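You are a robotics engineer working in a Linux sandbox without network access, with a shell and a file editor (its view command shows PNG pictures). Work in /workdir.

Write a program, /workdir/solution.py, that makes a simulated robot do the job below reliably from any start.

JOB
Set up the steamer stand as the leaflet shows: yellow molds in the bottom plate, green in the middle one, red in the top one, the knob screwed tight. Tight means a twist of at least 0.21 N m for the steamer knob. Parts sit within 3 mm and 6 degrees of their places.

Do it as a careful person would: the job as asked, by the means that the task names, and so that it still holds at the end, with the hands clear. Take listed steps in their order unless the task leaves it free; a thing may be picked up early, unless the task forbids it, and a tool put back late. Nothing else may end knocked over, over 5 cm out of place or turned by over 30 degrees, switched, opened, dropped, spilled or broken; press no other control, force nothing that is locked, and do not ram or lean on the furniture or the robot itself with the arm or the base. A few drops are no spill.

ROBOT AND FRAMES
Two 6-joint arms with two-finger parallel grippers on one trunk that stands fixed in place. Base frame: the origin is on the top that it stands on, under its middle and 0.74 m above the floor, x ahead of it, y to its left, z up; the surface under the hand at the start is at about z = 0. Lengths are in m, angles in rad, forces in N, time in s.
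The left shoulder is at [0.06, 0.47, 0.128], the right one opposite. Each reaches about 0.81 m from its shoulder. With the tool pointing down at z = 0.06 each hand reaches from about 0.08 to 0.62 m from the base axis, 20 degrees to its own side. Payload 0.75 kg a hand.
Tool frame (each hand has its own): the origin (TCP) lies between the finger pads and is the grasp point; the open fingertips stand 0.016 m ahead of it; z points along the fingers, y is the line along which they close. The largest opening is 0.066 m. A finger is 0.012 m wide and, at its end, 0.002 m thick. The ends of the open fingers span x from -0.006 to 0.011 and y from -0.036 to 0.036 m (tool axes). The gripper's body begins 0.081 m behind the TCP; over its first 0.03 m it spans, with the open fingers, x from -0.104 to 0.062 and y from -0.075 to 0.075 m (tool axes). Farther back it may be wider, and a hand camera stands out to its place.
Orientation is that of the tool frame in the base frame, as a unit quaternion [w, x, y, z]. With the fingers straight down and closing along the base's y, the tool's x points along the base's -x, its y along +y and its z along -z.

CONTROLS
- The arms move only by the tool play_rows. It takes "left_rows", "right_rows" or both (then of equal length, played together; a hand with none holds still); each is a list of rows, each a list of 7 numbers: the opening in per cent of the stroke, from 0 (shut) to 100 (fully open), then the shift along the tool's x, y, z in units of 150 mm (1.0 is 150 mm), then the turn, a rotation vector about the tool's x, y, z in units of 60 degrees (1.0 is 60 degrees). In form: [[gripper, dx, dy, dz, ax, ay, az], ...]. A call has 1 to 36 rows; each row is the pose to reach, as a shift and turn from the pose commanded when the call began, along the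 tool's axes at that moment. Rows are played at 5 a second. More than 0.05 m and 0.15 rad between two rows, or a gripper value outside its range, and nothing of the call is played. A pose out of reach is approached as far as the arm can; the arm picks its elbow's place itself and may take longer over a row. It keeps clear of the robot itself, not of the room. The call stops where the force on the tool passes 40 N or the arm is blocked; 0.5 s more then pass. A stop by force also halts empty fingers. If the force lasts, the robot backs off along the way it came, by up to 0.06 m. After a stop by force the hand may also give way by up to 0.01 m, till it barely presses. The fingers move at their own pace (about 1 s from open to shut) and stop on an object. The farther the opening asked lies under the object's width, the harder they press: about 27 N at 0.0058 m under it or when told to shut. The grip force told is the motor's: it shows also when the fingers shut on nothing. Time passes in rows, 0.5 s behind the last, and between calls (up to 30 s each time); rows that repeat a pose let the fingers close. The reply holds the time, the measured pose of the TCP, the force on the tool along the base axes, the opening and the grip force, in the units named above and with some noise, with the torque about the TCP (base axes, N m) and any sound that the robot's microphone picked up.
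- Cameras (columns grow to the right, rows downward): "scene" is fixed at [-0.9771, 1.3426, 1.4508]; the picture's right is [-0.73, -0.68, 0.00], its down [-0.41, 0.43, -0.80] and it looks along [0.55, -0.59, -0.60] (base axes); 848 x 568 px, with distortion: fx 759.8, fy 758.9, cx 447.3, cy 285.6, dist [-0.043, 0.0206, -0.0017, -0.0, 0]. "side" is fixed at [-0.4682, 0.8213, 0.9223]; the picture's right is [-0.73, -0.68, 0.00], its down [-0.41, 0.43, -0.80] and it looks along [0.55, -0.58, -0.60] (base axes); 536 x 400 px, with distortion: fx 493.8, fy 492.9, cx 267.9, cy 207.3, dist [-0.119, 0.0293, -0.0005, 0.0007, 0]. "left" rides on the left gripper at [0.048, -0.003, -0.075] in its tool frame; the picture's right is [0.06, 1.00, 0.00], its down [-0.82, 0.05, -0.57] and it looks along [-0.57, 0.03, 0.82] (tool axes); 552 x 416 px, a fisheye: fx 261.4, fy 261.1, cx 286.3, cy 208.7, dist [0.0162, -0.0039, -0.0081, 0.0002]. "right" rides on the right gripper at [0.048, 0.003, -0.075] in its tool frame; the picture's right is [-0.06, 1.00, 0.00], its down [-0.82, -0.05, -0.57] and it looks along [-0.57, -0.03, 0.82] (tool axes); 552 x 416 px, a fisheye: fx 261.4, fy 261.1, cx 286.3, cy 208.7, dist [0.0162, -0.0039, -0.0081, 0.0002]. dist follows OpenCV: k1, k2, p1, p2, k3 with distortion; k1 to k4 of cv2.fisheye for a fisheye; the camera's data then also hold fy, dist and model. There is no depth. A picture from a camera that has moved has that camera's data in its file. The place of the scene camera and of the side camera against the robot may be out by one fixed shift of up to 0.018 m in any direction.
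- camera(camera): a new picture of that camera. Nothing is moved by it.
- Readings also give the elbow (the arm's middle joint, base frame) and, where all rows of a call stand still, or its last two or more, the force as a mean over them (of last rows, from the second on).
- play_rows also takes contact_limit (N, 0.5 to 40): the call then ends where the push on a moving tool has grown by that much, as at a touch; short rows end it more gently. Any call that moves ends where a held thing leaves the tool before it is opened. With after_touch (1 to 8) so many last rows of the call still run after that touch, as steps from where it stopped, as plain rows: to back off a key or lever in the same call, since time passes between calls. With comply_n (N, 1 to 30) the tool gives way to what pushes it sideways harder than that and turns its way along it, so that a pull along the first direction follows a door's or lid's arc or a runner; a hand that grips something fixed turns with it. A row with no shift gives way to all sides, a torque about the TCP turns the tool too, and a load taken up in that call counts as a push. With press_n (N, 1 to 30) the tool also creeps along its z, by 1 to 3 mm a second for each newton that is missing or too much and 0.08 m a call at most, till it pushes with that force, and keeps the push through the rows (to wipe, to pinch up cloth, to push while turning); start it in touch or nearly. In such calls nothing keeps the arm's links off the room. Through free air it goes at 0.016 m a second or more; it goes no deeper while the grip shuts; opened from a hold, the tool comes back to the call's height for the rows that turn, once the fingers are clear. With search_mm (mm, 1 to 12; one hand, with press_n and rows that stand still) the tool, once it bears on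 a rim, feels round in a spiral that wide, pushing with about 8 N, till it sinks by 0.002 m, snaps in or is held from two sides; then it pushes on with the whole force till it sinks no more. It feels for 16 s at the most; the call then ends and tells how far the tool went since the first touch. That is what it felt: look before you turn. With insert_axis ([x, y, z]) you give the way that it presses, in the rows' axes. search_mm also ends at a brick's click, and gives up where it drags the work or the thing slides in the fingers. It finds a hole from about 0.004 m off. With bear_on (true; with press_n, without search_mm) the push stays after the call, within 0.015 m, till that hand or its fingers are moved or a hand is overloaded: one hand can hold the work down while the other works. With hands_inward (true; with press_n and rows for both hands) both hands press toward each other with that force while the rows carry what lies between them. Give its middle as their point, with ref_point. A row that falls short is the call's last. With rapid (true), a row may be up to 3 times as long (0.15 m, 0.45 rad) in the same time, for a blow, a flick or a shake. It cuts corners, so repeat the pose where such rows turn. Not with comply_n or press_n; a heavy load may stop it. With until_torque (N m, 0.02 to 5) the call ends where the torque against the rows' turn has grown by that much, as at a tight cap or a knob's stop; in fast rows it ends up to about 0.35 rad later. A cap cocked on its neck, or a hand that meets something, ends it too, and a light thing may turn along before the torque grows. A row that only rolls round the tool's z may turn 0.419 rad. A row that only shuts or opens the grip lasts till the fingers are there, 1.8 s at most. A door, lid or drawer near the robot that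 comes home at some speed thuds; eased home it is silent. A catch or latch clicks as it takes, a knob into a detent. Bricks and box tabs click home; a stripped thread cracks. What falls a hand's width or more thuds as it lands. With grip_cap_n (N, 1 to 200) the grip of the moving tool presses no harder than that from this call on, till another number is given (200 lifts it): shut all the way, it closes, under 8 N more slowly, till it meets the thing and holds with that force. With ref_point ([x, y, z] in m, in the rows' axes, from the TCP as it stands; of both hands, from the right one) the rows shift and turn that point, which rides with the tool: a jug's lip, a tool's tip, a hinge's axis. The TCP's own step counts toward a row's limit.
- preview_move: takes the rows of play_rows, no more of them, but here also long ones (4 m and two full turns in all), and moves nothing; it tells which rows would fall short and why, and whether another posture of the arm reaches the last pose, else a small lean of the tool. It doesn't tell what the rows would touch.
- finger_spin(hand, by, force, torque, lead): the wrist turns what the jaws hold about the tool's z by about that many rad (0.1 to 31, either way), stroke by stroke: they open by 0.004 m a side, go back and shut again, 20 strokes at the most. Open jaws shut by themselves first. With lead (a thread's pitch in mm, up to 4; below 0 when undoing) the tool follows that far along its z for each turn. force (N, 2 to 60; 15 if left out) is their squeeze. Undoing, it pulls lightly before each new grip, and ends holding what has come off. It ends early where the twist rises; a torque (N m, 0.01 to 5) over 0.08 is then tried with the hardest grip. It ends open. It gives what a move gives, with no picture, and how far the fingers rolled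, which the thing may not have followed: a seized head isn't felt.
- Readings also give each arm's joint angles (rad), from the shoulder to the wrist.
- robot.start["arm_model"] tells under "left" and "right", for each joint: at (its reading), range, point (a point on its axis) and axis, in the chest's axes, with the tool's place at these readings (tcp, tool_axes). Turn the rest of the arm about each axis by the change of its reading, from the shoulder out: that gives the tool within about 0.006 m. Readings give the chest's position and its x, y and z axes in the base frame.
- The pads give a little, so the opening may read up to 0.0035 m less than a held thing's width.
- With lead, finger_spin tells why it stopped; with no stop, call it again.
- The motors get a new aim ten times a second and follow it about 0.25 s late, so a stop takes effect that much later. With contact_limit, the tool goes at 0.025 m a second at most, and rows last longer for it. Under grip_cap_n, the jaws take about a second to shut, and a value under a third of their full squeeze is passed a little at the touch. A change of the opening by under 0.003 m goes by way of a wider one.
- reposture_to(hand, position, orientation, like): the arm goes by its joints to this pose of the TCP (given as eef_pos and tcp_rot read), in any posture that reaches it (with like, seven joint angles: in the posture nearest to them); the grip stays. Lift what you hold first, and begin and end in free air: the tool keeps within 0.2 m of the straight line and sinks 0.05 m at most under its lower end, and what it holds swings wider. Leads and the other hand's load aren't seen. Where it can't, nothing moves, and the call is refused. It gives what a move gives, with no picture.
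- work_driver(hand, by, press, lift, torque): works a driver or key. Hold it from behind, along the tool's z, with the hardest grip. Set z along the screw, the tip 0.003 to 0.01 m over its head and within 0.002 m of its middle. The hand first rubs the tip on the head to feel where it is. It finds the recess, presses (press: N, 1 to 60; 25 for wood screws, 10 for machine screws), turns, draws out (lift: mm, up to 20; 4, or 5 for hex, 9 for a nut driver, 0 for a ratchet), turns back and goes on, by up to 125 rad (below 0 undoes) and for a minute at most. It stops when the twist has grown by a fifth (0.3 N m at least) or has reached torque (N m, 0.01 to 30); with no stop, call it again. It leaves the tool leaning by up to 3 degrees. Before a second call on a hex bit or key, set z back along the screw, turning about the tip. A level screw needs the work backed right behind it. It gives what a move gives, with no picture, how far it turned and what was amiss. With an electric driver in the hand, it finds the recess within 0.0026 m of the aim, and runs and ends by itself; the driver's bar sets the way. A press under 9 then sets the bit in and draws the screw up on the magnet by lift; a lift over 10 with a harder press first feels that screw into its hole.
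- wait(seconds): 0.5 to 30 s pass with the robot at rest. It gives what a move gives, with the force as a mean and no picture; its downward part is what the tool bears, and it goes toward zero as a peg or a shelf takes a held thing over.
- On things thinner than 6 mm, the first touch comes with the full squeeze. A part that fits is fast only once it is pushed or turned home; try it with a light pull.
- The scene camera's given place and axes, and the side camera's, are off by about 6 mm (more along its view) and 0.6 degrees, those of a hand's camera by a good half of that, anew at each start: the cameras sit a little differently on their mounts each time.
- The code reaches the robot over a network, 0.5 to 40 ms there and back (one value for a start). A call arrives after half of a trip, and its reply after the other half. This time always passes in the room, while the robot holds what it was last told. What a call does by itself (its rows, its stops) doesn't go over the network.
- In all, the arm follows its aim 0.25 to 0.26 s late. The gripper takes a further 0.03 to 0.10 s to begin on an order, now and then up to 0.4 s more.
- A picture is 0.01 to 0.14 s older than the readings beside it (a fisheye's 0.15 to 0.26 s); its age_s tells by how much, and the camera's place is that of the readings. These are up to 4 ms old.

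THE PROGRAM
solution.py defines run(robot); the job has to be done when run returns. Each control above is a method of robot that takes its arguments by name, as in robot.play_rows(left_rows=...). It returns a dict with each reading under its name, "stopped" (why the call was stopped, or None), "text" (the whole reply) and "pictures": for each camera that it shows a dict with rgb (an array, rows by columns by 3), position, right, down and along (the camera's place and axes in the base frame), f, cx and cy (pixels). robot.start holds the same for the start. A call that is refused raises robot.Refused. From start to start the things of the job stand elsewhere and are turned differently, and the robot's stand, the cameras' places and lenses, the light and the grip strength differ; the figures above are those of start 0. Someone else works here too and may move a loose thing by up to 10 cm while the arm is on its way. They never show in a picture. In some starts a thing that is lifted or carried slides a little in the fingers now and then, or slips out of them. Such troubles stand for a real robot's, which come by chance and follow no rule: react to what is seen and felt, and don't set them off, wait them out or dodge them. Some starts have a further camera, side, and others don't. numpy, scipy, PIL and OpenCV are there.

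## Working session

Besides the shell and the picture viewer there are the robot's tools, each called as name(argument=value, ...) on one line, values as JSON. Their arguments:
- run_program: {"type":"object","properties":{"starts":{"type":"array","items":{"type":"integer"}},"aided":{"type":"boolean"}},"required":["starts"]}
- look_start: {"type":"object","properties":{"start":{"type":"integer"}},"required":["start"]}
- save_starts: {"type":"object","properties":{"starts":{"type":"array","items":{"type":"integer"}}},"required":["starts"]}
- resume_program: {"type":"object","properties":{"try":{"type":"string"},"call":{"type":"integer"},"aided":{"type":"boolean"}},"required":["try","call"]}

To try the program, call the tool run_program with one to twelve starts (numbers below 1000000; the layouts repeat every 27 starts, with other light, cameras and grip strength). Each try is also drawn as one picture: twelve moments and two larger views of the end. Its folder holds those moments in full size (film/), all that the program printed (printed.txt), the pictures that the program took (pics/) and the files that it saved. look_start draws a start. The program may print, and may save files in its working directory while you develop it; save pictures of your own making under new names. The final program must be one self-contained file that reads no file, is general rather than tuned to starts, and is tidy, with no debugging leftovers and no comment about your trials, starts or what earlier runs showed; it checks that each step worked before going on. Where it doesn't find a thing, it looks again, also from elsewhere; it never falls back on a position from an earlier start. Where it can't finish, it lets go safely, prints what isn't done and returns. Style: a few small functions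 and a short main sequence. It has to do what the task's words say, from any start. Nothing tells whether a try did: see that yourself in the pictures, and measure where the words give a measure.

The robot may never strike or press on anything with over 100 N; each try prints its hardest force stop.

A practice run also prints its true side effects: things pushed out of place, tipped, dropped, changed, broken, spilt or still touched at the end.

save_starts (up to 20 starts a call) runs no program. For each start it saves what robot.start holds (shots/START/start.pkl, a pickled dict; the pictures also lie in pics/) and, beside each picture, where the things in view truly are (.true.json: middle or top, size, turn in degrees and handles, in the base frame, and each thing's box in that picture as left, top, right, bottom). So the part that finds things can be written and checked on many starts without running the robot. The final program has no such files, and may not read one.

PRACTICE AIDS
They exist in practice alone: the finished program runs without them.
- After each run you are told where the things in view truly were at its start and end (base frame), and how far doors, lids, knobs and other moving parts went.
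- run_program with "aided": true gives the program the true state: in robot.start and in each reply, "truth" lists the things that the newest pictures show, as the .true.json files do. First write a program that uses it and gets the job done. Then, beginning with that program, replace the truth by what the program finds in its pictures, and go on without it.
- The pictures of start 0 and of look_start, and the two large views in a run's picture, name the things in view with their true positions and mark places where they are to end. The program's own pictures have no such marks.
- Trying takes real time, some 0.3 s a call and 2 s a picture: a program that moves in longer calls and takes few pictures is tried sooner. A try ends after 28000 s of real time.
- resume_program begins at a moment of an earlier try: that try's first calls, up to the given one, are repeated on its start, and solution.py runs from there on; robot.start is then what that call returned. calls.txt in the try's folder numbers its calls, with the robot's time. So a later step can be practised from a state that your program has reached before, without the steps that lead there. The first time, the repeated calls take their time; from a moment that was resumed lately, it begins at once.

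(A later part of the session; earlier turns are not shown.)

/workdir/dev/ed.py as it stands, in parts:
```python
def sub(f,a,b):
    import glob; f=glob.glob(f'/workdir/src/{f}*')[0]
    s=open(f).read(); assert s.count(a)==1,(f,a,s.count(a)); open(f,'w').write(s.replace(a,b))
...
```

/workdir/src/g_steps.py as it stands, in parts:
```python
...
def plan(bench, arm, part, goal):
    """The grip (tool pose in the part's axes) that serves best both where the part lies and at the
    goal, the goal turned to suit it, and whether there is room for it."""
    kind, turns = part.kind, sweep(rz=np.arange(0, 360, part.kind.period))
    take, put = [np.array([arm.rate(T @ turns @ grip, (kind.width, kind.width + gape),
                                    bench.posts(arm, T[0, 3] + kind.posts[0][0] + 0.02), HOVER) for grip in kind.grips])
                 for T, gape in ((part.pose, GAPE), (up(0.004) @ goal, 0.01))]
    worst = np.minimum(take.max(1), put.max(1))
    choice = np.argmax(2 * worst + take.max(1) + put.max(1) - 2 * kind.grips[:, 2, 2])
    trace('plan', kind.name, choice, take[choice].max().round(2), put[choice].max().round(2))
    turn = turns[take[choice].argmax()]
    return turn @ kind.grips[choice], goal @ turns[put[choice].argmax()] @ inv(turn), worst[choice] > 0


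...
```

```bash
cd /workdir && cat src/a_geometry.py src/d_arm.py
```

```text
"""Assemble the steamer stand: plate, three molds, three times over, then the knob."""
from collections import namedtuple
from contextlib import suppress
from functools import partial
from itertools import product

import cv2
import numpy as np
from scipy.optimize import least_squares
from scipy.spatial.transform import Rotation

DEG = np.pi / 180
inv, norm = np.linalg.inv, np.linalg.norm


class Trouble(Exception):
    """A step did not come out as it should."""


# ---------------------------------------------------------------- poses (4 x 4 matrices)

def pose(shift=(0, 0, 0), turn=(0, 0, 0)):
    """Pose(s) from a shift and a rotation vector."""
    shift, turn = np.broadcast_arrays(np.asarray(shift, float), np.asarray(turn, float))
    T = np.zeros(shift.shape[:-1] + (4, 4))
    T[..., :3, :3] = Rotation.from_rotvec(np.array(turn)).as_matrix()
    T[..., :3, 3], T[..., 3, 3] = shift, 1
    return T


def about_z(angle):
    return pose(turn=np.multiply.outer(angle, (0, 0, 1)))


def about_y(angle):
    return pose(turn=np.multiply.outer(angle, (0, 1, 0)))


def up(height):
    return pose(np.multiply.outer(height, (0, 0, 1)))


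def place(T):
    return T[..., :3, 3]


def turn_of(T):
    return Rotation.from_matrix(T[..., :3, :3]).as_rotvec()


def heading(T):
    """How far T is turned about the vertical, by its y axis."""
    return np.arctan2(-T[0, 1], T[1, 1])


def tilt(T):
    return np.arccos(np.clip(T[2, 2], -1, 1))


def apply(T, points):
    return points @ np.swapaxes(T[..., :3, :3], -1, -2) + T[..., None, :3, 3]


def wrap(angle, period=2 * np.pi):
    return (angle + period / 2) % period - period / 2


def gap(A, B):
    """Level distance between two poses."""
    return norm(A[..., :2, 3] - B[..., :2, 3], axis=-1)


def agree(A, B, shift, lean):
    """Whether two poses lie within a distance, and their z axes within so many degrees."""
    return norm(place(A) - place(B)) < shift and tilt(inv(A) @ B) < lean * DEG


def grid(*axes):
    return np.stack(np.meshgrid(*axes, indexing="ij"), -1).reshape(-1, len(axes)).astype(float)


def spread(limit, step):
    return np.arange(-limit, limit + step / 2, step)


def sweep(x=0, y=0, z=0, rx=0, ry=0, rz=0):
    """Poses for all combinations of these shifts (mm) and turns (degrees)."""
    values = grid(x, y, z, rx, ry, rz)
    return pose(values[:, :3] / 1000, values[:, 3:] * DEG)


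# ---------------------------------------------------------------- arms

UPPER_ARM, FOREARM, HAND, ELBOW_BEND = 0.30585, 0.3, 0.19974, 0.196
JOINT_LOW = np.array([-3.0, -1.6, 0.33, -2.0, 0.25, -3.0])
JOINT_HIGH = np.array([3.0, 1.2, 2.95, 2.0, 2.15, 3.0])
SAG = np.array([0, 12, 10, 0, 1, 0]) / 1000             # rad by which the joints rest past their command
FRICTION = np.array([4.5, 8.5, 8.5, 3.5, 3, 5]) / 1000  # rad by which they trail it
STIFFNESS = 250                                         # N m a rad, of shoulder and elbow
STROKE = 0.066
PAD = np.array([0.004, 0, 0.010])                       # middle of the pads, tool axes
FOREARM_BALLS = grid(0, 0, np.arange(-0.2, 0, 0.04), 0.033)


def grip_pose(side, lean):
    """Tool pose with the pads at the origin, the camera toward the bearing `side`, and the hand
    leaning away from that side by `lean` (degrees)."""
    return about_z(np.add(side, 180) * DEG) @ about_y(np.add(lean, 180) * DEG) @ pose(-PAD)


def hand_balls(*openings):
    """Balls (x, y, z, radius) that fill the hand and the space before its camera, tool axes."""
    finger = np.vstack([grid((1, 7), 1, 13, 3), grid((-3, 8), 5, 0, 4), grid((-5, 8), 7, -12, 6),
                        grid((-8, 9), (8, 13), -26, 8), grid((-14, 3, 20), (10, 20), (-46, -66), 12)])
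    fingers = [(finger + (0, 500 * opening, 0, 0)) * (1, side, 1, 1) for opening in openings for side in (1, -1)]
    rail = grid((-14, 14), range(-60, 61, 20), -97, 16)
    cameras = grid(46, 0, (-82, -100), 16), grid(26, 0, -42, 14), grid((-88, -65, -42), (-10, 10), -120, 20)
    return np.vstack([*fingers, rail, *cameras, grid(0, 0, (-135, -170, -205), 36)]) / 1000


def clearance(balls, poses, posts):
    """Least gap from balls, at each of the poses, to each upright cylinder (x, y, radius, top), in
    units of a comfortable margin, which is wider for the larger balls."""
    points = apply(poses, balls[:, :3])[..., None, :]
    aside = np.hypot(points[..., 0] - posts[:, 0], points[..., 1] - posts[:, 1]) - posts[:, 2]
    above = points[..., 2] - posts[:, 3]
    distance = np.hypot(aside.clip(0), above.clip(0)) + np.maximum(aside, above).clip(max=0)
    return ((distance - balls[:, 3:]) / (0.001 + 0.6 * balls[:, 3:])).min(-2)


def straight(start, end, step):
    """Poses on the straight way between two."""
    shift, turn = place(end) - place(start), turn_of(inv(start) @ end)
    shares = np.linspace(0, 1, int(max(norm(shift) / step, norm(turn) / 0.1)) + 2)[1:, None]
    return pose(shares * shift) @ start @ pose(turn=shares * turn)


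class Arm:
    """One arm, steered so that the joints' sag and friction are made up for."""

    def __init__(self, robot, name):
        self.robot, self.name = robot, name
        self.shoulder = np.add(robot.start["chest position"], robot.start["arm_model"][name]["point"][1])
        self.offsets = np.zeros(6)                      # true joint angles less their readings
        self.read(robot.start)
        camera = robot.start["pictures"][name]
        axes = np.transpose([camera[key] for key in ("right", "down", "along")])
        self.given_mount = self.mount = inv(self.tool) @ pose(camera["position"], turn_of(axes))
        self.command, self.grip, self.sag = self.tool, STROKE, SAG.copy()
        self.adrift = True                              # the commanded pose is known only roughly
        self.vacated = None                             # where it last took a part from the bench
        self.load, self.held = None, None               # the part in the fingers and its pose in tool axes

    def read(self, reply):
        turn = Rotation.from_quat(np.roll(reply[self.name + "_tcp_rot"], -1)).as_rotvec()
        self.angles = self.joints(pose(reply[self.name + "_eef_pos"], turn))
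        self.opening, self.reply = reply[self.name + "_opening"], reply

    @property
    def tool(self):
        return self.forward(self.angles + self.offsets)

    def wrist(self, q):
        elbow = pose(self.shoulder) @ about_z(q.T[0]) @ about_y(q.T[1] + ELBOW_BEND) @ up(UPPER_ARM)
        return elbow @ about_y(q.T[2] - ELBOW_BEND) @ up(FOREARM)

    def forward(self, q):
        return self.wrist(q) @ about_z(q.T[3]) @ about_y(q.T[4]) @ about_z(q.T[5]) @ up(HAND)

    def joints(self, T):
        x, y, z = (place(T @ up(-HAND)) - self.shoulder).T
        span = np.sqrt(x * x + y * y + z * z)
        bend = np.arccos(np.clip((span ** 2 - UPPER_ARM ** 2 - FOREARM ** 2) / (2 * UPPER_ARM * FOREARM), -1, 1))
        raised = np.arccos(z / span) - np.arctan2(FOREARM * np.sin(bend), UPPER_ARM + FOREARM * np.cos(bend))
        W = (inv(about_z(np.arctan2(y, x)) @ about_y(raised + bend)) @ T).T
        return np.array([np.arctan2(y, x), raised - ELBOW_BEND, bend + ELBOW_BEND, np.arctan2(W[2, 1], W[2, 0]),
                         np.arccos(W[2, 2].clip(-1, 1)), np.arctan2(W[1, 2], -W[0, 2])]).T

    def room(self, q, balls, posts):
        return np.minimum(clearance(balls, self.forward(q), posts), clearance(FOREARM_BALLS, self.wrist(q), posts))

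    def rate(self, poses, openings, posts, rise):
        """How good tool poses are that must also be reached higher by `rise`; under 0 is impossible."""
        q = self.joints(poses)
        both = np.array([q, self.joints(up(rise) @ poses)])
        slack = np.minimum(both - JOINT_LOW, JOINT_HIGH - both).min((0, 2))
        ease = np.minimum(slack / 0.3, self.room(q, hand_balls(*openings), posts).min(1))
        return np.tanh(1.5 * ease) * (1 - 0.03 * abs(q[:, 5]) - 0.03 * abs(q[:, 3]) - 0.5 * abs(poses[:, 2, 1]))

    def play(self, commands, **options):
        for i in range(0, len(commands), 36):
            steps = inv(self.command) @ commands[i:i + 36]
            rows = np.c_[np.full(len(steps), 100 * self.grip / STROKE).clip(0, 100),
                         place(steps) / 0.15, turn_of(steps) / (60 * DEG)]
            self.read(self.robot.play_rows(**{self.name + "_rows": rows.tolist()}, **options))
            self.command = commands[i:i + 36][-1]
            if self.reply["stopped"]:
                self.command, self.adrift = self.forward(self.angles), True
                raise Trouble(f"the {self.name} arm stopped: {self.reply['stopped']}")

    def anchor(self):
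        """In free air: command the present pose outright, so that it is known again."""
        turn = np.roll(Rotation.from_rotvec(turn_of(self.command)).as_quat(), 1)
        self.read(self.robot.reposture_to(hand=self.name, position=place(self.command).tolist(),
                                          orientation=turn.tolist()))
        self.adrift, self.sag = False, SAG.copy()

    def follow(self, q, **options):
        way = np.tanh(np.diff([self.joints(self.tool), *q], axis=0) * len(q) / 0.002)
        commands = np.vstack([self.joints(self.command), q - self.offsets - self.sag + FRICTION * way])
        self.play(self.forward(np.vstack([commands[:2].mean(0), commands[1:], commands[-1]])), **options)

    def move(self, goal, step=0.008, **options):
        self.follow(self.joints(straight(self.tool, goal, step)).clip(JOINT_LOW, JOINT_HIGH), **options)

    def settle(self, goal, within=0.001):
        """Move in free air, and correct until the readings agree."""
        for _ in range(6):
            self.move(goal)
            miss = norm(place(goal) - place(self.tool))
            if miss > 0.012:
                raise Trouble(f"the {self.name} hand met something")
            self.sag += 0.3 * (self.joints(self.tool) - self.joints(goal)).clip(-0.01, 0.01)
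            if miss < within:
                return

    def sink(self, start, depths, slack=0.004):
        """Go down under a pose step by step; tells whether nothing held the hand up."""
        for goal in up(-np.array(depths)) @ start:
            self.move(goal, 0.004)
            if self.tool[2, 3] - goal[2, 3] > slack:
                return False
        return True

    def route(self, goal, height, pace, swerve):
        """Joint angles for going up to a height, across, and down to the goal. With a pace under 1 the wrist
        turns early, over 1 late; a swerve leads away from the trunk. A load is kept level."""
        ends = [up(np.linspace(0, max(0, height - T[2, 3]), 8)) @ T for T in (self.tool, goal)]
        rise, fall = [self.joints(T).clip(JOINT_LOW, JOINT_HIGH) for T in ends]
        q = rise[-1] + (fall[-1] - rise[-1]) * np.linspace(0, 1, 30)[:, None] ** np.repeat([1 / pace, pace], 3).clip(1)
        q[:, 0] *= 1 - swerve * np.sin(np.linspace(0, np.pi, 30))
        for _ in range(2 * bool(self.load)):
            plumb = self.forward(q)[:, 2, :3]
            righting = pose(turn=np.cross(np.linspace(plumb[0], plumb[-1], 30), plumb))
            q = (q + wrap(self.joints(self.forward(q) @ up(-HAND) @ righting @ up(HAND)) - q)).clip(JOINT_LOW, JOINT_HIGH)
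        q = np.vstack([rise, q, fall[::-1]])
        steps = inv(self.forward(q[:-1])) @ self.forward(q[1:])
        sizes = norm(place(steps), axis=1) / 0.02, norm(turn_of(steps), axis=1) / 0.11, abs(np.diff(q.T)).max(0) / 0.16
        rows = np.cumsum([0, *np.max(sizes, 0)])
        return np.transpose([np.interp(np.linspace(0, rows[-1], int(rows[-1]) + 2), rows, angle) for angle in q.T])

    def travel(self, goal, posts):
        """Go to a pose by the lowest way that is clear."""
        balls = hand_balls(max(self.opening, self.grip))
        if self.load:
            shape = self.load.kind.balls
            balls = np.vstack([balls, np.c_[apply(self.held, shape[:, :3]), shape[:, 3]]])
        ways = []
        for height, manner in product(np.arange(0.03, 0.3, 0.025), [(1, 0), (0.3, 0), (3, 0), (1, 0.3)]):
            q = self.route(goal, height, *manner)
            room = self.room(q, balls, posts)
            if (room > np.minimum(0, room[[0, -1]].min(0) - 0.4)).all():
                ways.append((((1.5 - room).clip(0, 1.5) ** 2).sum() + 0.05 * len(q), q))
        if not ways:
            raise Trouble(f"the {self.name} arm has no clear way")
        self.follow(min(ways, key=lambda way: way[0])[1][1:])

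    def set_grip(self, opening, **options):
        self.grip = opening
        self.play(np.array([self.command] * 2), **options)

    def grasp(self, kind):
        self.set_grip(0)
        if abs(self.opening - kind.width) > 0.004:
            raise Trouble(f"the fingers missed the {kind.name}")

    def bear_down(self, force):
        """Have the soft joints press straight down with about this force."""
        levers = np.diff(self.forward(self.angles + 1e-4 * np.tri(7, 6, -1))[:, 2, 3]) / 1e-4
        self.play(self.forward(self.joints(self.command) - np.outer(np.linspace(0, force, 6), levers / STIFFNESS)))

    def twist(self):
        """Turn the wrist a little clockwise. Gives the torque that is then read."""
        self.play(self.command @ about_z([0.05] * 3))
        return self.reply[self.name + "_moment"][2]

    def picture(self):
        return self.robot.camera(camera=self.name)["pictures"][self.name]

    def look(self):
        view = View(self.picture(), self.tool @ self.mount)
        for corners in finger_corners(self.opening):
            view.hide(apply(self.tool, corners))
        return view

    def calibrate(self):
        """Find where the camera truly sits, from the fingertips in its picture."""
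        views, model = [View(self.picture(), self.given_mount)], partial(finger_outline, self.opening)
        rough = best(views, model, sweep(spread(8, 1), spread(8, 1), spread(16, 2)))
        fingers, support = fit(views, model, rough, 0.005, 0.004, (4, 3, 2, 2))
        self.mount = inv(fingers) @ self.given_mount
        return support > 0.7
```

```bash
cd /workdir && cat src/b_view.py src/c_models.py src/e_parts.py
```

```text
# ---------------------------------------------------------------- pictures
# A model gives a part's outline as seen from an eye: rows of a point, the direction of the edge
# there, and its sort. PLAIN is any edge; the other sorts are darker or of that colour inside.

PLAIN, DARK, YELLOW, GREEN, RED = range(5)


def likeness(rgb):
    """For each pixel and each sort, how much it looks like it (over 0.5: it does). PLAIN is grey."""
    top = rgb.max(2)
    grey = rgb[(rgb.min(2) > 0.7 * top) & (top > 50) & (top < 245)]
    r, g, b = np.moveaxis(rgb / np.median(grey / grey.mean(1, keepdims=True), 0), 2, 0)
    top = np.maximum(r, g) + 10
    plain = 0.85 - abs(r - b) / top - abs(r - g) / top
    dark = np.minimum(1.25 - top / np.median(grey), plain + 0.3)
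    return np.dstack([plain, dark, (np.minimum(g, 2 * r - g) - b) / top + 0.03, (g - r) / top + 0.25, (r - g) / top])


class View:
    """A hand camera's picture with the camera's pose."""

    def __init__(self, picture, camera):
        self.lens, self.camera = picture, camera
        self.rgb = cv2.GaussianBlur(picture["rgb"].astype(np.float32), (0, 0), 0.7)
        self.like = likeness(self.rgb)
        tone = 16 * np.sqrt(self.rgb + 15)
        self.slopes = [cv2.Scharr(image, -1, 1, 0) / 32 + 1j * cv2.Scharr(image, -1, 0, 1) / 32
                       for image in (tone, np.dstack([2 * tone.max(2), -150 * self.like[..., 2:].clip(0.2, 0.8)]))]
        v, u = np.indices(self.rgb.shape[:2])
        self.open = (np.hypot(u - picture["cx"], v - picture["cy"]) < 1.05 * picture["f"]).astype(np.uint8)

    def project(self, points):
        """Pixels as complex numbers: column + i row."""
        x, y, z = np.moveaxis((points - place(self.camera)) @ self.camera[:3, :3], -1, 0).astype(np.float32)
        r = np.hypot(x, y) + 1e-9
        angle = np.arctan2(r, z)
        scale = angle * np.polyval(np.float32([*self.lens["dist"][::-1], 1]), angle ** 2) / r
        return self.lens["cx"] + self.lens["f"] * scale * x + 1j * (self.lens["cy"] + self.lens["fy"] * scale * y)

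    def hide(self, *loops):
        """Leave out what lies behind a polygon in space; further loops are holes in it."""
        edges = [self.project(np.concatenate(np.linspace(loop, np.roll(loop, -1, 0), 8, axis=1))) for loop in loops]
        pixels = [np.rint(np.c_[edge.real, edge.imag]).astype(np.int32) for edge in edges]
        cv2.fillPoly(self.open, pixels, 0)
        cv2.polylines(self.open, pixels, True, 0, 5)

    @staticmethod
    def sample(image, pixels):
        if np.iscomplexobj(image):
            return View.sample(image.real, pixels) + 1j * View.sample(image.imag, pixels)
        return cv2.remap(image, np.float32(pixels.real), np.float32(pixels.imag), cv2.INTER_LINEAR)

    def share(self, sort, points):
        """For each row of points, the share that is in sight and looks like this sort."""
        return self.sample(np.float32(self.like[..., sort] > 0.5) * self.open, self.project(points)).mean(1)

    def outline(self, model, T):
        return model(place(inv(T) @ self.camera))

    def trace(self, outline, T):
        """Pixels and unit normals of an outline at the pose(s) T."""
        pixels = self.project(apply(T, outline[:, :3]))
        along = self.project(apply(T, outline[:, :3] + 5e-4 * outline[:, 3:6])) - pixels
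        return pixels, -1j * along / (abs(along) + 1e-9)

    def field(self, blur):
        """Blurred directions of the edges of each sort; the angle of PLAIN ones is doubled."""
        plain, signed = (self.slopes[0] ** 2).sum(2), self.slopes[1] * abs(self.slopes[1])
        field = np.dstack([plain, signed])
        field *= self.open[..., None] / (abs(field) + 20)
        return cv2.GaussianBlur(field.view(np.float32), (0, 0), blur).view(np.complex64)

    def match(self, field, model, poses):
        """How well the outline follows the picture's edges at each of many like poses."""
        outline = self.outline(model, poses[len(poses) // 2])
        outline = outline[::1 + len(outline) // 100]
        sorts = outline[:, 6].astype(int)
        pixels, normals = self.trace(outline, poses)
        rows, columns = [np.rint(p).astype(int).clip(0, n - 1) for p, n in zip((pixels.imag, pixels.real), field.shape)]
        return (field[rows, columns, sorts] * np.where(sorts, normals, normals ** 2).conj()).real.mean(1)

    def edges(self, pixels, normals, sorts, reach):
        """Signed distance along each normal to the likeliest edge, and whether there is one."""
        steps, each = np.arange(-reach - 1, reach + 1.01, 0.5), np.arange(len(pixels))
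        sorts = np.where((sorts == DARK) | (reach > 3), sorts, PLAIN)
        plain, signed = [self.sample(slope, pixels[:, None] + steps * normals[:, None]) * normals.conj()[:, None, None]
                         for slope in self.slopes]
        slope = np.where(sorts[:, None], signed[each, :, sorts - 1], norm(plain.real, axis=2) + 1j * norm(plain.imag, axis=2))
        across = cv2.GaussianBlur(slope.real.clip(0), (5, 1), 1)
        before, here, after = across[:, :-2], across[:, 1:-1], across[:, 2:]
        peak = (here >= before) & (here > after) & (here > 2 * abs(slope.imag[:, 1:-1])) & (here > 2.5)
        pick = each, (peak * np.sqrt(here) * np.exp(-(steps[1:-1] / reach) ** 2)).argmax(1)
        fine = 0.25 * (before - after) / np.minimum(before - 2 * here + after, -1e-6)
        return (steps[1:-1] + fine)[pick], peak.any(1)

    def compare(self, model, T, nudged, reach):
        """For each outline point: how it moves with the nudges, how far off its edge is, whether
        there is one, and whether it is in sight."""
        outline = self.outline(model, T)
        pixels, normals = self.trace(outline, T)
        motion = ((self.project(apply(nudged, outline[:, :3])) - pixels) * normals.conj()).real.T
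        miss, found = self.edges(pixels, normals, outline[:, 6].astype(int), reach)
        return motion, miss, found, self.sample(self.open, pixels[None])[0] > 0


def best(views, model, poses, blur=1.5):
    """The pose at which the model's outline matches the pictures best."""
    return poses[sum(view.match(view.field(blur), model, poses) for view in views).argmax()]


def fit(views, model, T, shift=0.01, turn=0.1, reaches=(6, 4, 3, 2, 2)):
    """Refine a pose that is known to about shift and turn (own axes). Also gives the share of the
    outline in sight that lies on edges."""
    prior = 1 / np.r_[np.broadcast_to(shift, 3), np.broadcast_to(turn, 3)] ** 2
    x, nudge = np.zeros(6), 2e-4
    for reach in reaches:
        poses = T @ pose(*np.hsplit(x + nudge * np.eye(7, 6, -1), 2))
        motion, miss, found, seen = map(np.concatenate, zip(*[v.compare(model, poses[0], poses[1:], reach) for v in views]))
        J = motion / nudge
        for scale in reach * np.array([1, 0.5, 0.25, 0.25, 0.25]):
            weight = (seen & found) / (1 + (miss / scale) ** 2) / (reach / 2) ** 2
            step = np.linalg.solve((J.T * weight) @ J + np.diag(prior), J.T @ (weight * miss) - prior * x)
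            x, miss = x + step, miss - J @ step
    support = (seen & found & (abs(miss) < 0.8)).sum() / max(seen.sum(), 0.4 * len(seen) / len(views))
    return T @ pose(x[:3], x[3:]), support


# ---------------------------------------------------------------- the parts' shapes

ROD, COLLAR, TIER = 0.181, 0.03, 0.045                  # heights of the rod, the collar and a plate with its hub
KNOB_HEIGHT = 0.197                                     # of its head, halfway down the thread
HOLES = about_z(np.array([0, 120, 240]) * DEG) @ pose((0.04, 0, 0))
MOLD = np.array([(11.5, -14), (16, -9), (18.2, -0.5), (21.8, 0), (21.8, 13)]) / 1000    # radius and height
KNOB = np.array([(8, -28), (8, -7.5), (15.2, -7), (15.2, 4), (12.5, 7)]) / 1000
FINGER = np.array([(16.8, 19.5, -25), (8.5, 2.2, 16), (8.5, 0, 16), (-1.3, 0, 16), (-16.1, 4.1, -25),
                   (-32, 8, -70), (30, 8, -85), (42, 45, -60), (33, 30, -42), (19, 24, -36)]) / 1000


def ring(radius, z, count, centre=(0, 0), lobes=0):
    way = np.exp(1j * np.linspace(0, 2 * np.pi, count, endpoint=False))
    edge = complex(*centre) + way * (radius + lobes * (way ** 8).real)
    along = way * (1j - 8 * lobes / radius * (way ** 8).imag)
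    return np.c_[edge.real, edge.imag, np.full(count, z), along.real, along.imag, np.zeros((count, 2))]


def line(start, end, count):
    way = np.subtract(end, start)
    return np.c_[start + np.linspace(0.1, 0.9, count)[:, None] * way, np.tile([*way / norm(way), PLAIN], (count, 1))]


def flanks(radius, low, high, eye, count):
    """The two sides of a cylinder."""
    toward, half = np.arctan2(eye[1], eye[0]), np.arccos(min(1, radius / norm(eye[:2])))
    sides = [radius * np.array([np.cos(a), np.sin(a)]) for a in (toward - half, toward + half)]
    return np.vstack([line((*side, low), (*side, high), count) for side in sides])


def facing(circle, eye):
    """Which points of a ring lie on the side toward the eye."""
    return (np.cross(circle[:, 3:6], (0, 0, 1)) * (eye - circle[:, :3])).sum(1) > 0


def passing(outline, eye, profile):
    """The outline's points whose lines of sight miss a body of this profile."""
    z = np.r_[profile[:, 1], np.linspace(*profile[[0, -1], 1], 28)][:, None, None]
    way = eye - outline[:, :3]
    distance = norm(outline[:, :2] + way[:, :2] * (z - outline[:, 2:3]) / way[:, 2:], axis=2)
    return (distance > np.interp(z[:, 0], profile[:, 1], profile[:, 0]) - 0.0001).all(0)


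def enclosing(outline, eye, z, sort):
    """The outline as the border, of this sort, round the point at height z on the axis."""
    outward = (np.cross(outline[:, 3:6], outline[:, :3] - eye) * (outline[:, :3] - (0, 0, z))).sum(1)
    return np.c_[outline[:, :3], outline[:, 3:6] * np.sign(outward)[:, None], np.full(len(outline), sort)]


def finger_corners(opening):
    return [(FINGER + (0, opening / 2, 0)) * (1, side, 1) for side in (1, -1)]


def finger_outline(opening, eye):
    return np.vstack([line(c[i], c[i + 1], count) for c in finger_corners(opening)
                      for i, count in ((0, 25), (2, 8), (3, 25))])


def plate_outline(eye):
    """Origin in the middle of the upper face, x toward one of the large holes."""
    parts = [ring(0.066, 0, 90)]
    for hole in HOLES[:, :2, 3]:
        parts += [ring(0.0191, 0, 36, hole)] + [ring(0.0025, 0, 8, -k * hole) for k in (0.7, 1.05, 1.4)]
    face = np.vstack(parts)
    return np.vstack([face[passing(face, eye, grid(0.01, (0, 0.042)))], ring(0.0041, 0.042, 20)])


def deck(plates):
    """Height of the upper face of the topmost of so many plates."""
    return COLLAR + plates * TIER - 0.042


def stand_outline(plates, filled, eye):
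    """The rod, with the foot or with the topmost plate and its molds. Origin under the middle of the foot."""
    hub = COLLAR + plates * TIER
    marks, tip = ring(0.0038, ROD - 0.02, 16 * (plates < 3)), ring(0.0027, ROD, 16)
    if plates:
        base = plate_outline(eye - (0, 0, deck(plates))) + (0, 0, deck(plates), 0, 0, 0, 0)
    else:
        base, marks = ring(0.058, 0.004, 96), np.vstack([marks, ring(0.0096, 0.005, 24), ring(0.0096, hub, 24)])
    base = np.vstack([base, flanks(0.009 if plates else 0.0096, hub - 0.027, hub, eye, 8)])
    for seat in place(up(deck(plates)) @ HOLES[filled]):
        mold, shift = mold_outline(YELLOW + plates - 1, eye - seat), np.r_[seat, 0, 0, 0, 0]
        base = np.vstack([base[passing(base - shift, eye - seat, MOLD[3:])], mold[mold[:, 6] != DARK] + shift])
    return np.vstack([base, marks[facing(marks, eye)], tip[~facing(tip, eye)], flanks(0.0039, hub, ROD, eye, 36 - 9 * plates)])


def mold_outline(colour, eye):
    """Origin in the middle of the shoulder that rests on the plate."""
    body = np.vstack([ring(r, z, 24 if z > 0 else 48) for r, z in MOLD] + [flanks(0.0218, 0, 0.013, eye, 5)])
    mouth = ring(0.0198, 0.013, 48)
    return np.vstack([enclosing(body[passing(body, eye, MOLD)], eye, 0.003, colour), enclosing(mouth, eye, 0.013, DARK)])


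def knob_outline(eye):
    """Origin in the middle of the head, x toward one of the eight lobes."""
    smooth, lobed = [np.vstack([ring(r, z, int(r * 4300), lobes=depth * (r > 0.01)) for r, z in KNOB]
                               + [flanks(0.008, -0.028, -0.007, eye, 8)]) for depth in (0, 0.0008)]
    return enclosing(lobed[passing(smooth, eye, KNOB)], eye, 0, DARK)


# ---------------------------------------------------------------- finding the parts

def attitudes(tilts, step, turns=0):
    """A part tipped by each of the tilts toward bearings about `step` apart, and turned (degrees)."""
    tipped = [pose(turn=t * DEG * ring(1, 0, 1 + int(360 * np.sin(t * DEG) / step))[:, :3]) for t in tilts]
    return (np.concatenate(tipped)[:, None] @ sweep(rz=turns)).reshape(-1, 4, 4)


def grips(height, sides, leans):
    return up(height) @ grip_pose(*grid(sides, leans).T)


def beads(radius, z, size):
    return np.c_[ring(radius - size, z, 10)[:, :3], np.full(10, size)]


Kind = namedtuple("Kind", "name count model colour rest attitudes posts balls width grips period enough")
FOOT = Kind("foot", 1, partial(stand_outline, 0, []), PLAIN, 0, attitudes(np.arange(0, 8, 1.5), 1.5), [(0.058, 0.005), (0.01, COLLAR), (0.004, ROD)],
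            beads(0.058, 0.003, 0.003), 0.008, grips(0.15, 0, (-30, -40)), 10, 0.5)
PLATE = Kind("plate", 3, plate_outline, PLAIN, 0.011, attitudes((0, 8), 8, wrap(np.arange(0, 120, 6), 120)), [(0.066, 0), (0.009, 0.042)],
             np.vstack([beads(r, 0.004, 0.012) for r in (0.066, 0.046, 0.024)]), 0.018,
             grips(0.026, spread(15, 7.5), (-35, -40)), 120, 0.55)
CAP = Kind("knob", 1, knob_outline, DARK, 0.036, attitudes((0, 95), 15, wrap(np.arange(0, 45, 9), 45)), [(0.016, 0.007)],
           grid(0, 0, (-0.02, 0), 0.012), 0.031, grips(-0.001, 22.5, (-25, -30, -35)), 45, 0.6)
MOLDS = [Kind(name + " mold", 3, partial(mold_outline, colour), colour, 0.022, attitudes(range(0, 181, 15), 17), [(0.022, 0.013)],
              beads(0.02, -0.005, 0.009), 0.042, grips(0.0085, 0, range(-30, -76, -5)), 10, 0.35)
         for name, colour in (("yellow", YELLOW), ("green", GREEN), ("red", RED))]

Part = namedtuple("Part", "kind pose support")


def locate(views, kind, guess):
    """The part that lies within a few millimetres of a place: upright, unless it clearly looks tipped."""
    scale = max(1, 0.25 / norm(place(guess) - place(views[-1].camera)))
    trials = pose(place(guess)) @ sweep(spread(8, 2), spread(8, 2), spread(6, 6 / len(views))) @ kind.attitudes[:, None]
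    scores = 0.05 * kind.attitudes[:, 2:3, 2]
    for view in views:
        field = view.field(1.5 * scale)
        scores = scores + np.array([view.match(field, kind.model, poses) for poses in trials]) / len(views)
    reaches = np.rint([4 * scale, 3 * scale, 2 * scale, 3, 2, 2])
    poses = [fit(views, kind.model, trials[i, scores[i].argmax()], 0.005, turn, reaches)[0]
             for i, turn in [(0, 0.005), *product(np.argsort(-scores.max(1))[:8], [0.2])]]
    parts = [Part(kind, T, np.mean([fit([view], kind.model, T, 0.0003, 1e-4, (3, 2))[1] for view in views]))
             for T in poses]
    return max(parts, key=lambda part: part.support - 0.15 * np.sqrt(tilt(part.pose)))


def spot(views, kind, places):
    """The parts of one kind that the pictures show at any of these places."""
    view, radius = views[0], kind.posts[0][0]
    scores = view.match(view.field(2), lambda eye: ring(radius, 0.002, 48), places) - 0.3
    if kind.colour:
        disc, halo = [np.vstack([ring(k * radius, 0, 12)[:, :3] for k in sizes]) for sizes in ((0.5, 0.75, 0.95), [1.5])]
        scores += view.share(kind.colour, apply(places, disc)) - view.share(kind.colour, apply(places, halo)) / 2 - 0.4
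    parts = []
    for _ in range(kind.count + 3):
        if scores.max() > 0:
            guess = places[scores.argmax()]
            parts.append(locate(views, kind, guess))
            scores[gap(places, guess) < min(1.5 * radius, 0.04)] = 0
    return sorted((part for part in parts if part.support > kind.enough), key=lambda part: part.support)


def cover(view, kind, T):
    """Leave out of a picture what a part hides."""
    if kind is PLATE:
        view.hide(*[apply(T, ring(r, 0, 24, centre)[:, :3]) for r, centre in [(0.066, (0, 0)), *product([0.018], HOLES[:, :2, 3])]])
    profile = grid(0.009, (0, 0.042)) if kind is PLATE else KNOB if kind is CAP else MOLD
    for z in np.linspace(*profile[[0, -1], 1], 15):
        view.hide(apply(T, ring(np.interp(z, profile[:, 1], profile[:, 0]), z, 16)[:, :3]))


def look_in_hand(arm):
    """Find how the load sits in the fingers now. Gives the picture, less what the load hides."""
    view, kind = arm.look(), arm.load.kind
    slides = arm.tool @ pose(PAD) @ sweep(spread(8, 1), spread(2, 1), spread(8, 2), 0, spread(18, 3)) @ pose(-PAD) @ arm.held
    fits = [fit([view], kind.model, T, 0.004, turn, (10, 8, 6, 4, 3, 2, 2))
            for T, turn in ((arm.tool @ arm.held, 0.005), (best([view], kind.model, slides, 3), 0.1))]
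    T, support = fits[int(fits[1][1] > fits[0][1] + 0.05)]
    trace('in hand', kind.name, T, 'slid', fmt(inv(arm.tool @ arm.held) @ T), [round(f[1], 2) for f in fits], arm.opening)
    if support < 0.3 or abs(arm.opening - kind.width) > 0.006:
        raise Trouble(f"the {kind.name} does not sit well in the fingers")
    arm.held = inv(arm.tool) @ T
    cover(view, kind, T)
    return view
```

```bash
cd /workdir && cat src/f_bench.py dev/t20.py dev/ed.py sum.sh tr.sh build.sh; cat dev/log.py
```

```text
# ---------------------------------------------------------------- the bench and what lies on it

FIXTURES = [(0, 0, 9, 0.01), (0, 0, 0.057, 0.12), (0, 0, 0.035, 2)]     # the table with its boards, the trunk
LOOKOUTS = [(0.21, 0.32, 180), (0.36, 0.3, 180), (0.3, 0.12, 160), (0.26, 0.22, 0), (0.32, 0.46, 200), (0.19, 0.14, 150)]
HOVER = 0.035


def around(T, height, reach, step):
    """Level places at a height, up to so many millimetres from a pose."""
    return pose((*T[:2, 3], height)) @ sweep(spread(reach, step), spread(reach, step))


class Bench:
    """Both arms, and what is known of the parts."""

    def __init__(self, robot):
        self.arms = self.left, self.right = Arm(robot, "left"), Arm(robot, "right")
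        self.loose = []
        self.bearing = None                                     # the heading that all plates are given
        self.stand, self.plates, self.filled = None, 0, []      # filled: the top plate's holes that hold a mold

    def seats(self):
        return self.stand @ up(deck(self.plates)) @ HOLES

    def fitted(self):
        """The uppermost parts of the stand."""
        if self.stand is None:
            return []
        top = [(PLATE, self.stand @ up(deck(self.plates)))] if self.plates else []
        return [(FOOT, self.stand), *top, *product([MOLDS[self.plates - 1]], self.seats()[self.filled])]

    def posts(self, arm, ahead):
        """Obstacles as upright cylinders. Past `ahead` room is left for the leaflet, which leans back."""
        posts = [(*T[:2, 3], radius, T[2, 3] + top * abs(T[2, 2]) + radius * np.sin(tilt(T)))
                 for kind, T, *_ in self.loose + self.fitted() for radius, top in kind.posts]
        posts += [(*other.shoulder[:2], *size) for other in self.arms for size in ((0.1, 0.012), (0.075, 0.16))]
        posts += [(*other.tool[:2, 3], 0.1, 2) for other in self.arms if other is not arm]
        posts += [(9 + max(0.43, ahead) + z / 2, 0, 9, z + 0.02) for z in np.arange(0, 0.25, 0.03)]
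        return np.array(FIXTURES + posts)

    def go(self, arm, goal):
        margin = 0.09 if arm.load and arm.load.kind is PLATE else 0.04
        arm.travel(goal, self.posts(arm, max(arm.tool[0, 3], goal[0, 3]) + margin))
        return arm

    def lookout(self, arm, number=0):
        """Go high over the arm's own side of the bench. At the first place it is out of the other's way."""
        x, y, side = np.multiply(LOOKOUTS[number], (1, *[np.sign(arm.shoulder[1])] * 2))
        goal = pose((x, y, 0.235)) @ grip_pose(side, 0)
        return arm if agree(arm.tool, goal, 0.01, 5) else self.go(arm, goal)

    def use(self, arm):
        self.lookout(self.right if arm is self.left else self.left)
        return arm

    def circle(self, arm, T, count):
        """Pictures of the stand from postures as unlike as can be, one by one."""
        sides, leans = grid(range(0, 360, 15), (-30, -10, 10)).T
        back = pose(np.outer(0.08 - 0.0015 * leans, (1, 0, 0)))
        poses = pose((*T[:2, 3], 0.235)) @ about_z(sides * DEG) @ back @ grip_pose(0, leans)
        ratings = self.use(arm).rate(poses, [STROKE], self.posts(arm, T[0, 3] + 0.07), 0.01)
        arm.grip, q = STROKE, arm.joints(poses) * (1, 1, 1, 2, 1, 0.3)
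        unlike = (9 + leans / 30 - abs(q[:, 5])) * (ratings >= min(0.8, ratings.max()))
        for _ in range(count):
            choice = unlike.argmax()
            unlike = np.minimum(unlike, norm(q - q[choice], axis=1))
            yield self.go(arm, poses[choice]).look()

    def peer(self, arm, T):
        """Pictures of what a tool pose would grip: one from above, one from just over that pose."""
        tops = pose(place(up(0.06) @ T)) @ grip_pose(*grid(range(0, 360, 15), (-10, 5, 20)).T)
        ratings = arm.rate(tops, [arm.grip], self.posts(arm, T[0, 3] + 0.04), 0.01)
        top = tops[np.argmax(ratings - 0.1 * norm(arm.joints(tops) - arm.joints(T), axis=1) + 0.3 * tops[:, 2, 0])]
        if agree(arm.tool, up(HOVER) @ T, 0.012, 5):
            return [arm.look(), self.go(arm, top).look()][::-1]
        return [self.go(arm, goal).look() for goal in (top, up(HOVER) @ T)]

    def forget(self, part):
        self.loose = [old for old in self.loose if old.kind is not part.kind or gap(old.pose, part.pose) > 0.03]

    def enter(self, part):
        self.forget(part)
        self.loose.append(part)

    def note(self, views, kind, places=None):
        """Enter the loose parts of a kind that the pictures show."""
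        if places is None:
            places = up(kind.rest) @ sweep(range(0, 560, 4), spread(320, 4) + 1000 * views[0].camera[1, 3])
        parts = [part for part in spot(views, kind, places)
                 if not any(other is kind and gap(T, part.pose) < 0.03 for other, T in self.fitted())]
        for part in parts:
            self.enter(part)
            trace('seen', kind.name, part.pose, round(part.support, 2))
        return parts

    def survey(self):
        """Look over the whole bench afresh. Gives the pictures."""
        views = [self.lookout(self.use(arm), number).look() for arm in self.arms for number in (1, 0)]
        self.loose = [part for part in self.loose if part.kind is FOOT]
        for view, kind in [*product(views[:2], [PLATE]), *product(views[2:], [CAP, *MOLDS[max(0, self.plates - 1):]])]:
            self.note([view], kind)
        return views

    def find(self, kind):
        """A loose part of this kind, looked for from more places if none is known."""
        arms = self.arms[::-1] if kind.colour else self.arms
        for arm, number in product(arms, range(len(LOOKOUTS))):
            if not any(part.kind is kind for part in self.loose):
                self.note([self.lookout(self.use(arm), number).look()], kind)
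        parts = [part for part in self.loose if part.kind is kind]
        if not parts:
            raise Trouble(f"no {kind.name} is to be seen")
        return min(parts, key=lambda part: abs(part.pose[1, 3]) + tilt(part.pose) / 5 - part.support / 5)

    def look_again(self, arm, part, grip):
        """The part where it lies now, seen from close by."""
        views = self.peer(arm, part.pose @ grip)
        self.forget(part)
        now = locate(views, part.kind, part.pose)
        trace('again', part.kind.name, now.pose, round(now.support, 2))
        if now.support > 0.35:
            self.loose.append(now)
            return now
        near = self.note(views[:1], part.kind, around(part.pose, part.kind.rest, 120, 3))
        if not near:
            raise Trouble(f"the {part.kind.name} is no longer there")
        return min(near, key=lambda other: gap(other.pose, part.pose))

    def sight_stand(self, views, turns):
        """Bring the stand's pose up to date. It may have turned by so many degrees; with 0, for pictures
        that show little of it, its height is kept too."""
        model, loose = partial(stand_outline, self.plates, self.filled), turns > 0
        trials = pose(place(self.stand)) @ sweep(spread(12, 1), spread(12, 1), spread(2 * loose, 2), rz=spread(turns * (self.plates > 0), 3))
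        rough = best(views, model, trials @ about_z(heading(self.stand)), 2.5)
        T, support = fit(views, model, rough, (0.003, 0.003, 0.002 if loose else 1e-5), (0.003, 0.003, 0.05 if loose and self.plates else 1e-5))
        trace('stand', self.plates, T, self.filled, round(support, 2))
        if support < 0.22:
            raise Trouble("the stand is not where it was")
        self.stand = T

    def find_stand(self, arm):
        """Find the stand again, even if it was moved. Gives the picture."""
        view = next(self.circle(arm, self.stand, 1))
        rim = ring(0.066, deck(self.plates), 48) if self.plates else ring(0.058, 0.004, 48)
        self.stand = best([view], lambda eye: rim, around(self.stand, 0, 120, 3), 2) @ about_z(heading(self.stand))
        self.sight_stand([view], 45)
        return view

    def inspect(self, arm):
        """See which molds are in the stand's top plate or lie on it."""
        view, kind = self.find_stand(arm), MOLDS[self.plates - 1]
        shares = view.share(kind.colour, apply(self.seats(), ring(0.015, 0.006, 24)[:, :3]))
        trace('shares', shares.round(2))
        self.filled = [hole for hole in self.filled if shares[hole] > 0.4]
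        self.note([view], kind, around(self.stand, deck(self.plates) + 0.01, 70, 2))
        for hole in set(np.flatnonzero(shares > 0.4)) - set(self.filled):
            self.enter(Part(kind, self.seats()[hole], 1))


from t10 import *
import sys
rng=np.random.default_rng(0); R=[]
def follow(self,q): self.q=q; self.angles=q[-1]
Arm.follow=follow
def balls_of(a):
    balls=hand_balls(a.opening)
    if a.load: sh=a.load.kind.balls; balls=np.vstack([balls,np.c_[apply(a.held,sh[:,:3]),sh[:,3]]])
    return balls
def leg(b,a,goal,tag):
    posts=b.posts(a,max(a.tool[0,3],goal[0,3])+(.09 if a.load and a.load.kind is PLATE else .04)); balls=balls_of(a); q0=a.angles; ok=True
    try: b.go(a,goal); q=a.q
    except Trouble: ok=False; q=a.route(goal,.25,1,0); a.angles=q[-1]
    room=a.room(q,balls,posts).min(1); i=room.argmin(); T=a.forward(np.vstack([q0,q])); g=T[:,2,:3]; st=inv(T[:-1])@T[1:]
    sw=np.degrees(norm(g-np.linspace(g[0],g[-1],len(g)),axis=1).max()) if a.load else 0
    R.append((room.min(),sw,len(q),norm(turn_of(st),axis=1).max(),abs(np.diff(q,axis=0)).max()))
    if not ok or room.min()<.1 or (sw>15 and a.load.kind is PLATE):
        j=np.argmin([a.room(q[i:i+1],balls,p[None])[0] for p in posts])
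        print(tag,ok,np.round(R[-1],2),i,posts[j].round(2),q0[3:].round(1),q[i].round(1),q[-1][3:].round(1))
for s in range(0,27,int(sys.argv[1])):
    b=bench_for(s); S=[(.235,.035),(.27,.05),(.225,.07),(.24,.03)][s%4]
    b.stand=pose((*S,0),(0,0,np.arctan2(-.47-S[1],.06-S[0])+rng.normal()*.08))
    for n,p in enumerate(list(b.loose)):
        a=b.left if p.kind is PLATE else b.right; b.plates=1+n%3; hole=rng.integers(3); b.filled=[2,1,0][:2-hole]
        if p.kind is PLATE: b.plates-=1; b.filled=[0,1,2]*(b.plates>0)
        goal=b.seats()[hole] if p.kind is MOLDS[0] else b.stand@up(.184 if p.kind is PLATE else .209)
        b.use(a); grip,goal,ok=plan(b,a,p,goal)
        if not ok: print(s,p.kind.name,'impossible'); continue
        tag=f'{s} {p.kind.name[-5:]} {b.plates}/{hole}'
        a.opening=STROKE; leg(b,a,up(HOVER)@p.pose@grip,tag+' fetch')
        b.forget(p); a.load,a.held,a.opening=p,inv(grip),p.kind.width
        leg(b,a,up(HOVER if p.kind is MOLDS[0] else .02)@goal@grip,tag); a.load=None
print(len(R),np.percentile(R,(0,5,50,95,100),axis=0).round(2))
def sub(f,a,b):
    import glob; f=glob.glob(f'/workdir/src/{f}*')[0]
    s=open(f).read(); assert s.count(a)==1,(f,a,s.count(a)); open(f,'w').write(s.replace(a,b))
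def between(f,a,b,new):
    import glob; f=glob.glob(f'/workdir/src/{f}*')[0]; s=open(f).read(); i=s.index(a); j=s.index(b,i) if b else len(s); open(f,'w').write(s[:i]+new+s[j:])
#!/bin/sh
date; for d in /workdir/runs/$1*; do echo $(basename $d) $(grep TROUBLE $d/trace.txt | cut -d' ' -f1 | uniq); grep -E "CRASH|Error" $d/trace.txt | cut -c1-170; grep -E "END p|END  k" $d/trace.txt | cut -c5- | tr '\n' ' '; grep "END  m" $d/trace.txt | tr ';' '\n' | grep -vE "r(38|39|40|41|42) z(32|33|77|78|122|123) t[01]$" | tr '\n' ';'; echo; echo ' line' $(grep ' line ' $d/trace.txt | awk '{printf "%.0f ",$3}'); grep torques $d/trace.txt | tr -s ' '; done
#!/bin/sh
awk -v a=$2 -v b=$3 '$1>=a && $1<=b' /workdir/runs/$1/trace.txt | grep -vE " seen |^END|${4:-XXX}" | sed 's/in hand \([a-z ]*\)\[.*slid/in hand \1 slid/; s/seated.*off/seated off/; s/ mold//' | tr -s ' ' | cut -c1-130
#!/bin/sh
cd /workdir; cat src/*.py dev/log.py $1 > solution.py; python3 -m py_compile solution.py; rm -rf __pycache__
import pickle,sys,time
LOG=[]
def _save(): pickle.dump(LOG,open('views.pkl','wb'))
def _picture(self):
    r=self.robot.camera(camera=self.name); p=r['pictures'][self.name]; self.truth=r.get('truth')
    f=sys._getframe(2)
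    LOG.append(dict(lens={k:v for k,v in p.items() if k!='rgb'},hand=self.name,tool=self.tool,mount=self.mount,opening=self.opening,truth=self.truth,tag=f.f_code.co_name,t=self.reply['t'],load=self.load and self.load.kind.name,held=self.held,marks=[],offsets=self.offsets))
    _save()
    return p
Arm.picture=_picture
def fmt(T): return f'{(place(T)*1000).round(1)} t{(T[:2,2]/DEG).round(1)}{"" if T[2,2]>0 else "INV"} h{heading(T)/DEG:.1f}'
np.set_printoptions(linewidth=200,suppress=True,precision=4,legacy='1.25')
TR=open('trace.txt','w')
def trace(*a):
    if LOG:
        for x in a:
            if isinstance(x,np.ndarray) and x.shape==(4,4): LOG[-1]['marks'].append((a[0],a[1] if isinstance(a[1],(str,int)) else None,x)); _save()
    print(len(LOG)-1,*[fmt(x) if isinstance(x,np.ndarray) and x.shape==(4,4) else round(float(x),4) if isinstance(x,(float,np.floating)) else x for x in a],file=TR,flush=True)
def verdict(robot):
    T={}
    for c in ('scene','left','right'):
        for t in robot.camera(camera=c).get('truth') or []: T[t['name'],tuple(t['centre'])]=t
        if not T: return
    T=list(T.values()); F=[t for t in T if t['name']=='steamer foot'][0]; c0=np.array([*F['centre'][:2],0])
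    for n in ('steamer foot','steamer plate','batter mold','steamer knob'):
        print('END',n[-5:],*[f"r{1000*np.hypot(*(t['centre']-c0)[:2]):.0f} z{1000*t['centre'][2]:.0f} t{t['tilt']}"+(f" y{t['yaw']%(120 if 'pl' in n else 360):.0f}" if 'mold' not in n else '')+';' for t in sorted(T,key=lambda t:t['centre'][2]) if t['name']==n],file=TR,flush=True)
PLAYS=[]; _play=Arm.play
def play(self,commands,**o):
    q0=self.angles.copy(); c0=self.joints(self.command)
    try: _play(self,commands,**o)
    finally: PLAYS.append(dict(hand=self.name,q0=q0,c0=c0,c=self.joints(commands),q=self.angles,load=self.load and self.load.kind.name,tag=[sys._getframe(i).f_code.co_name for i in (1,2,3,4)],reply={k:v for k,v in self.reply.items() if k not in('truth','pictures')},view=len(LOG),want=getattr(self,'want',None),sag=self.sag.copy(),offsets=self.offsets))
_follow=Arm.follow
def follow(self,q,**o): self.want=q[-1]; _follow(self,q,**o)
Arm.play=play; Arm.follow=follow
_run=run
def run(robot):
    try: _run(robot)
    except Exception as e:
        import traceback; trace('CRASH',traceback.format_exc()[-900:] if not isinstance(e,Trouble) else e)
    verdict(robot); pickle.dump(PLAYS,open('plays.pkl','wb')); trace('cpu',time.process_time())
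```

```bash
cd /workdir/dev && python3 - <<'E'
from ed import *
sub('g_',"(kind.width, kind.width + gape)","[kind.width + gape]")
sub('c_',"/ way[:, 2:], axis=2)","/ (way[:, 2:] + 1e-9), axis=2)")
E
cd .. && grep -n "hand_balls\|\.rate(" src/*.py | cut -c1-170; ./build.sh; cd dev; time python3 t20.py 5
```

```text
src/d_arm.py:20:def hand_balls(*openings):
src/d_arm.py:96:        ease = np.minimum(slack / 0.3, self.room(q, hand_balls(*openings), posts).min(1))
src/d_arm.py:163:        balls = hand_balls(max(self.opening, self.grip))
src/f_bench.py:61:        ratings = self.use(arm).rate(poses, [STROKE], self.posts(arm, T[0, 3] + 0.07), 0.01)
src/f_bench.py:72:        ratings = arm.rate(tops, [arm.grip], self.posts(arm, T[0, 3] + 0.04), 0.01)
src/g_steps.py:12:    take, put = [np.array([arm.rate(T @ turns @ grip, [kind.width + gape],
src/g_steps.py:57:    goal = turned[arm.rate(up(0.004) @ turned @ inv(arm.held), [arm.opening + 0.01], posts, HOVER).argmax()]
src/g_steps.py:71:        beside = beside[arm.rate(beside, [kind.width], bench.posts(arm, 0), 0).argmax()]
15 yellow mold impossible
154 [[ 0.49  0.    7.    0.    0.05]
 [ 1.21  0.   11.    0.03  0.07]
 [ 1.73  0.   24.    0.11  0.14]
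 [ 5.43  0.36 35.35  0.11  0.16]
 [ 5.7   7.86 41.    0.11  0.16]]
real	0m49.969s
user	0m46.699s
sys	0m3.265s
```

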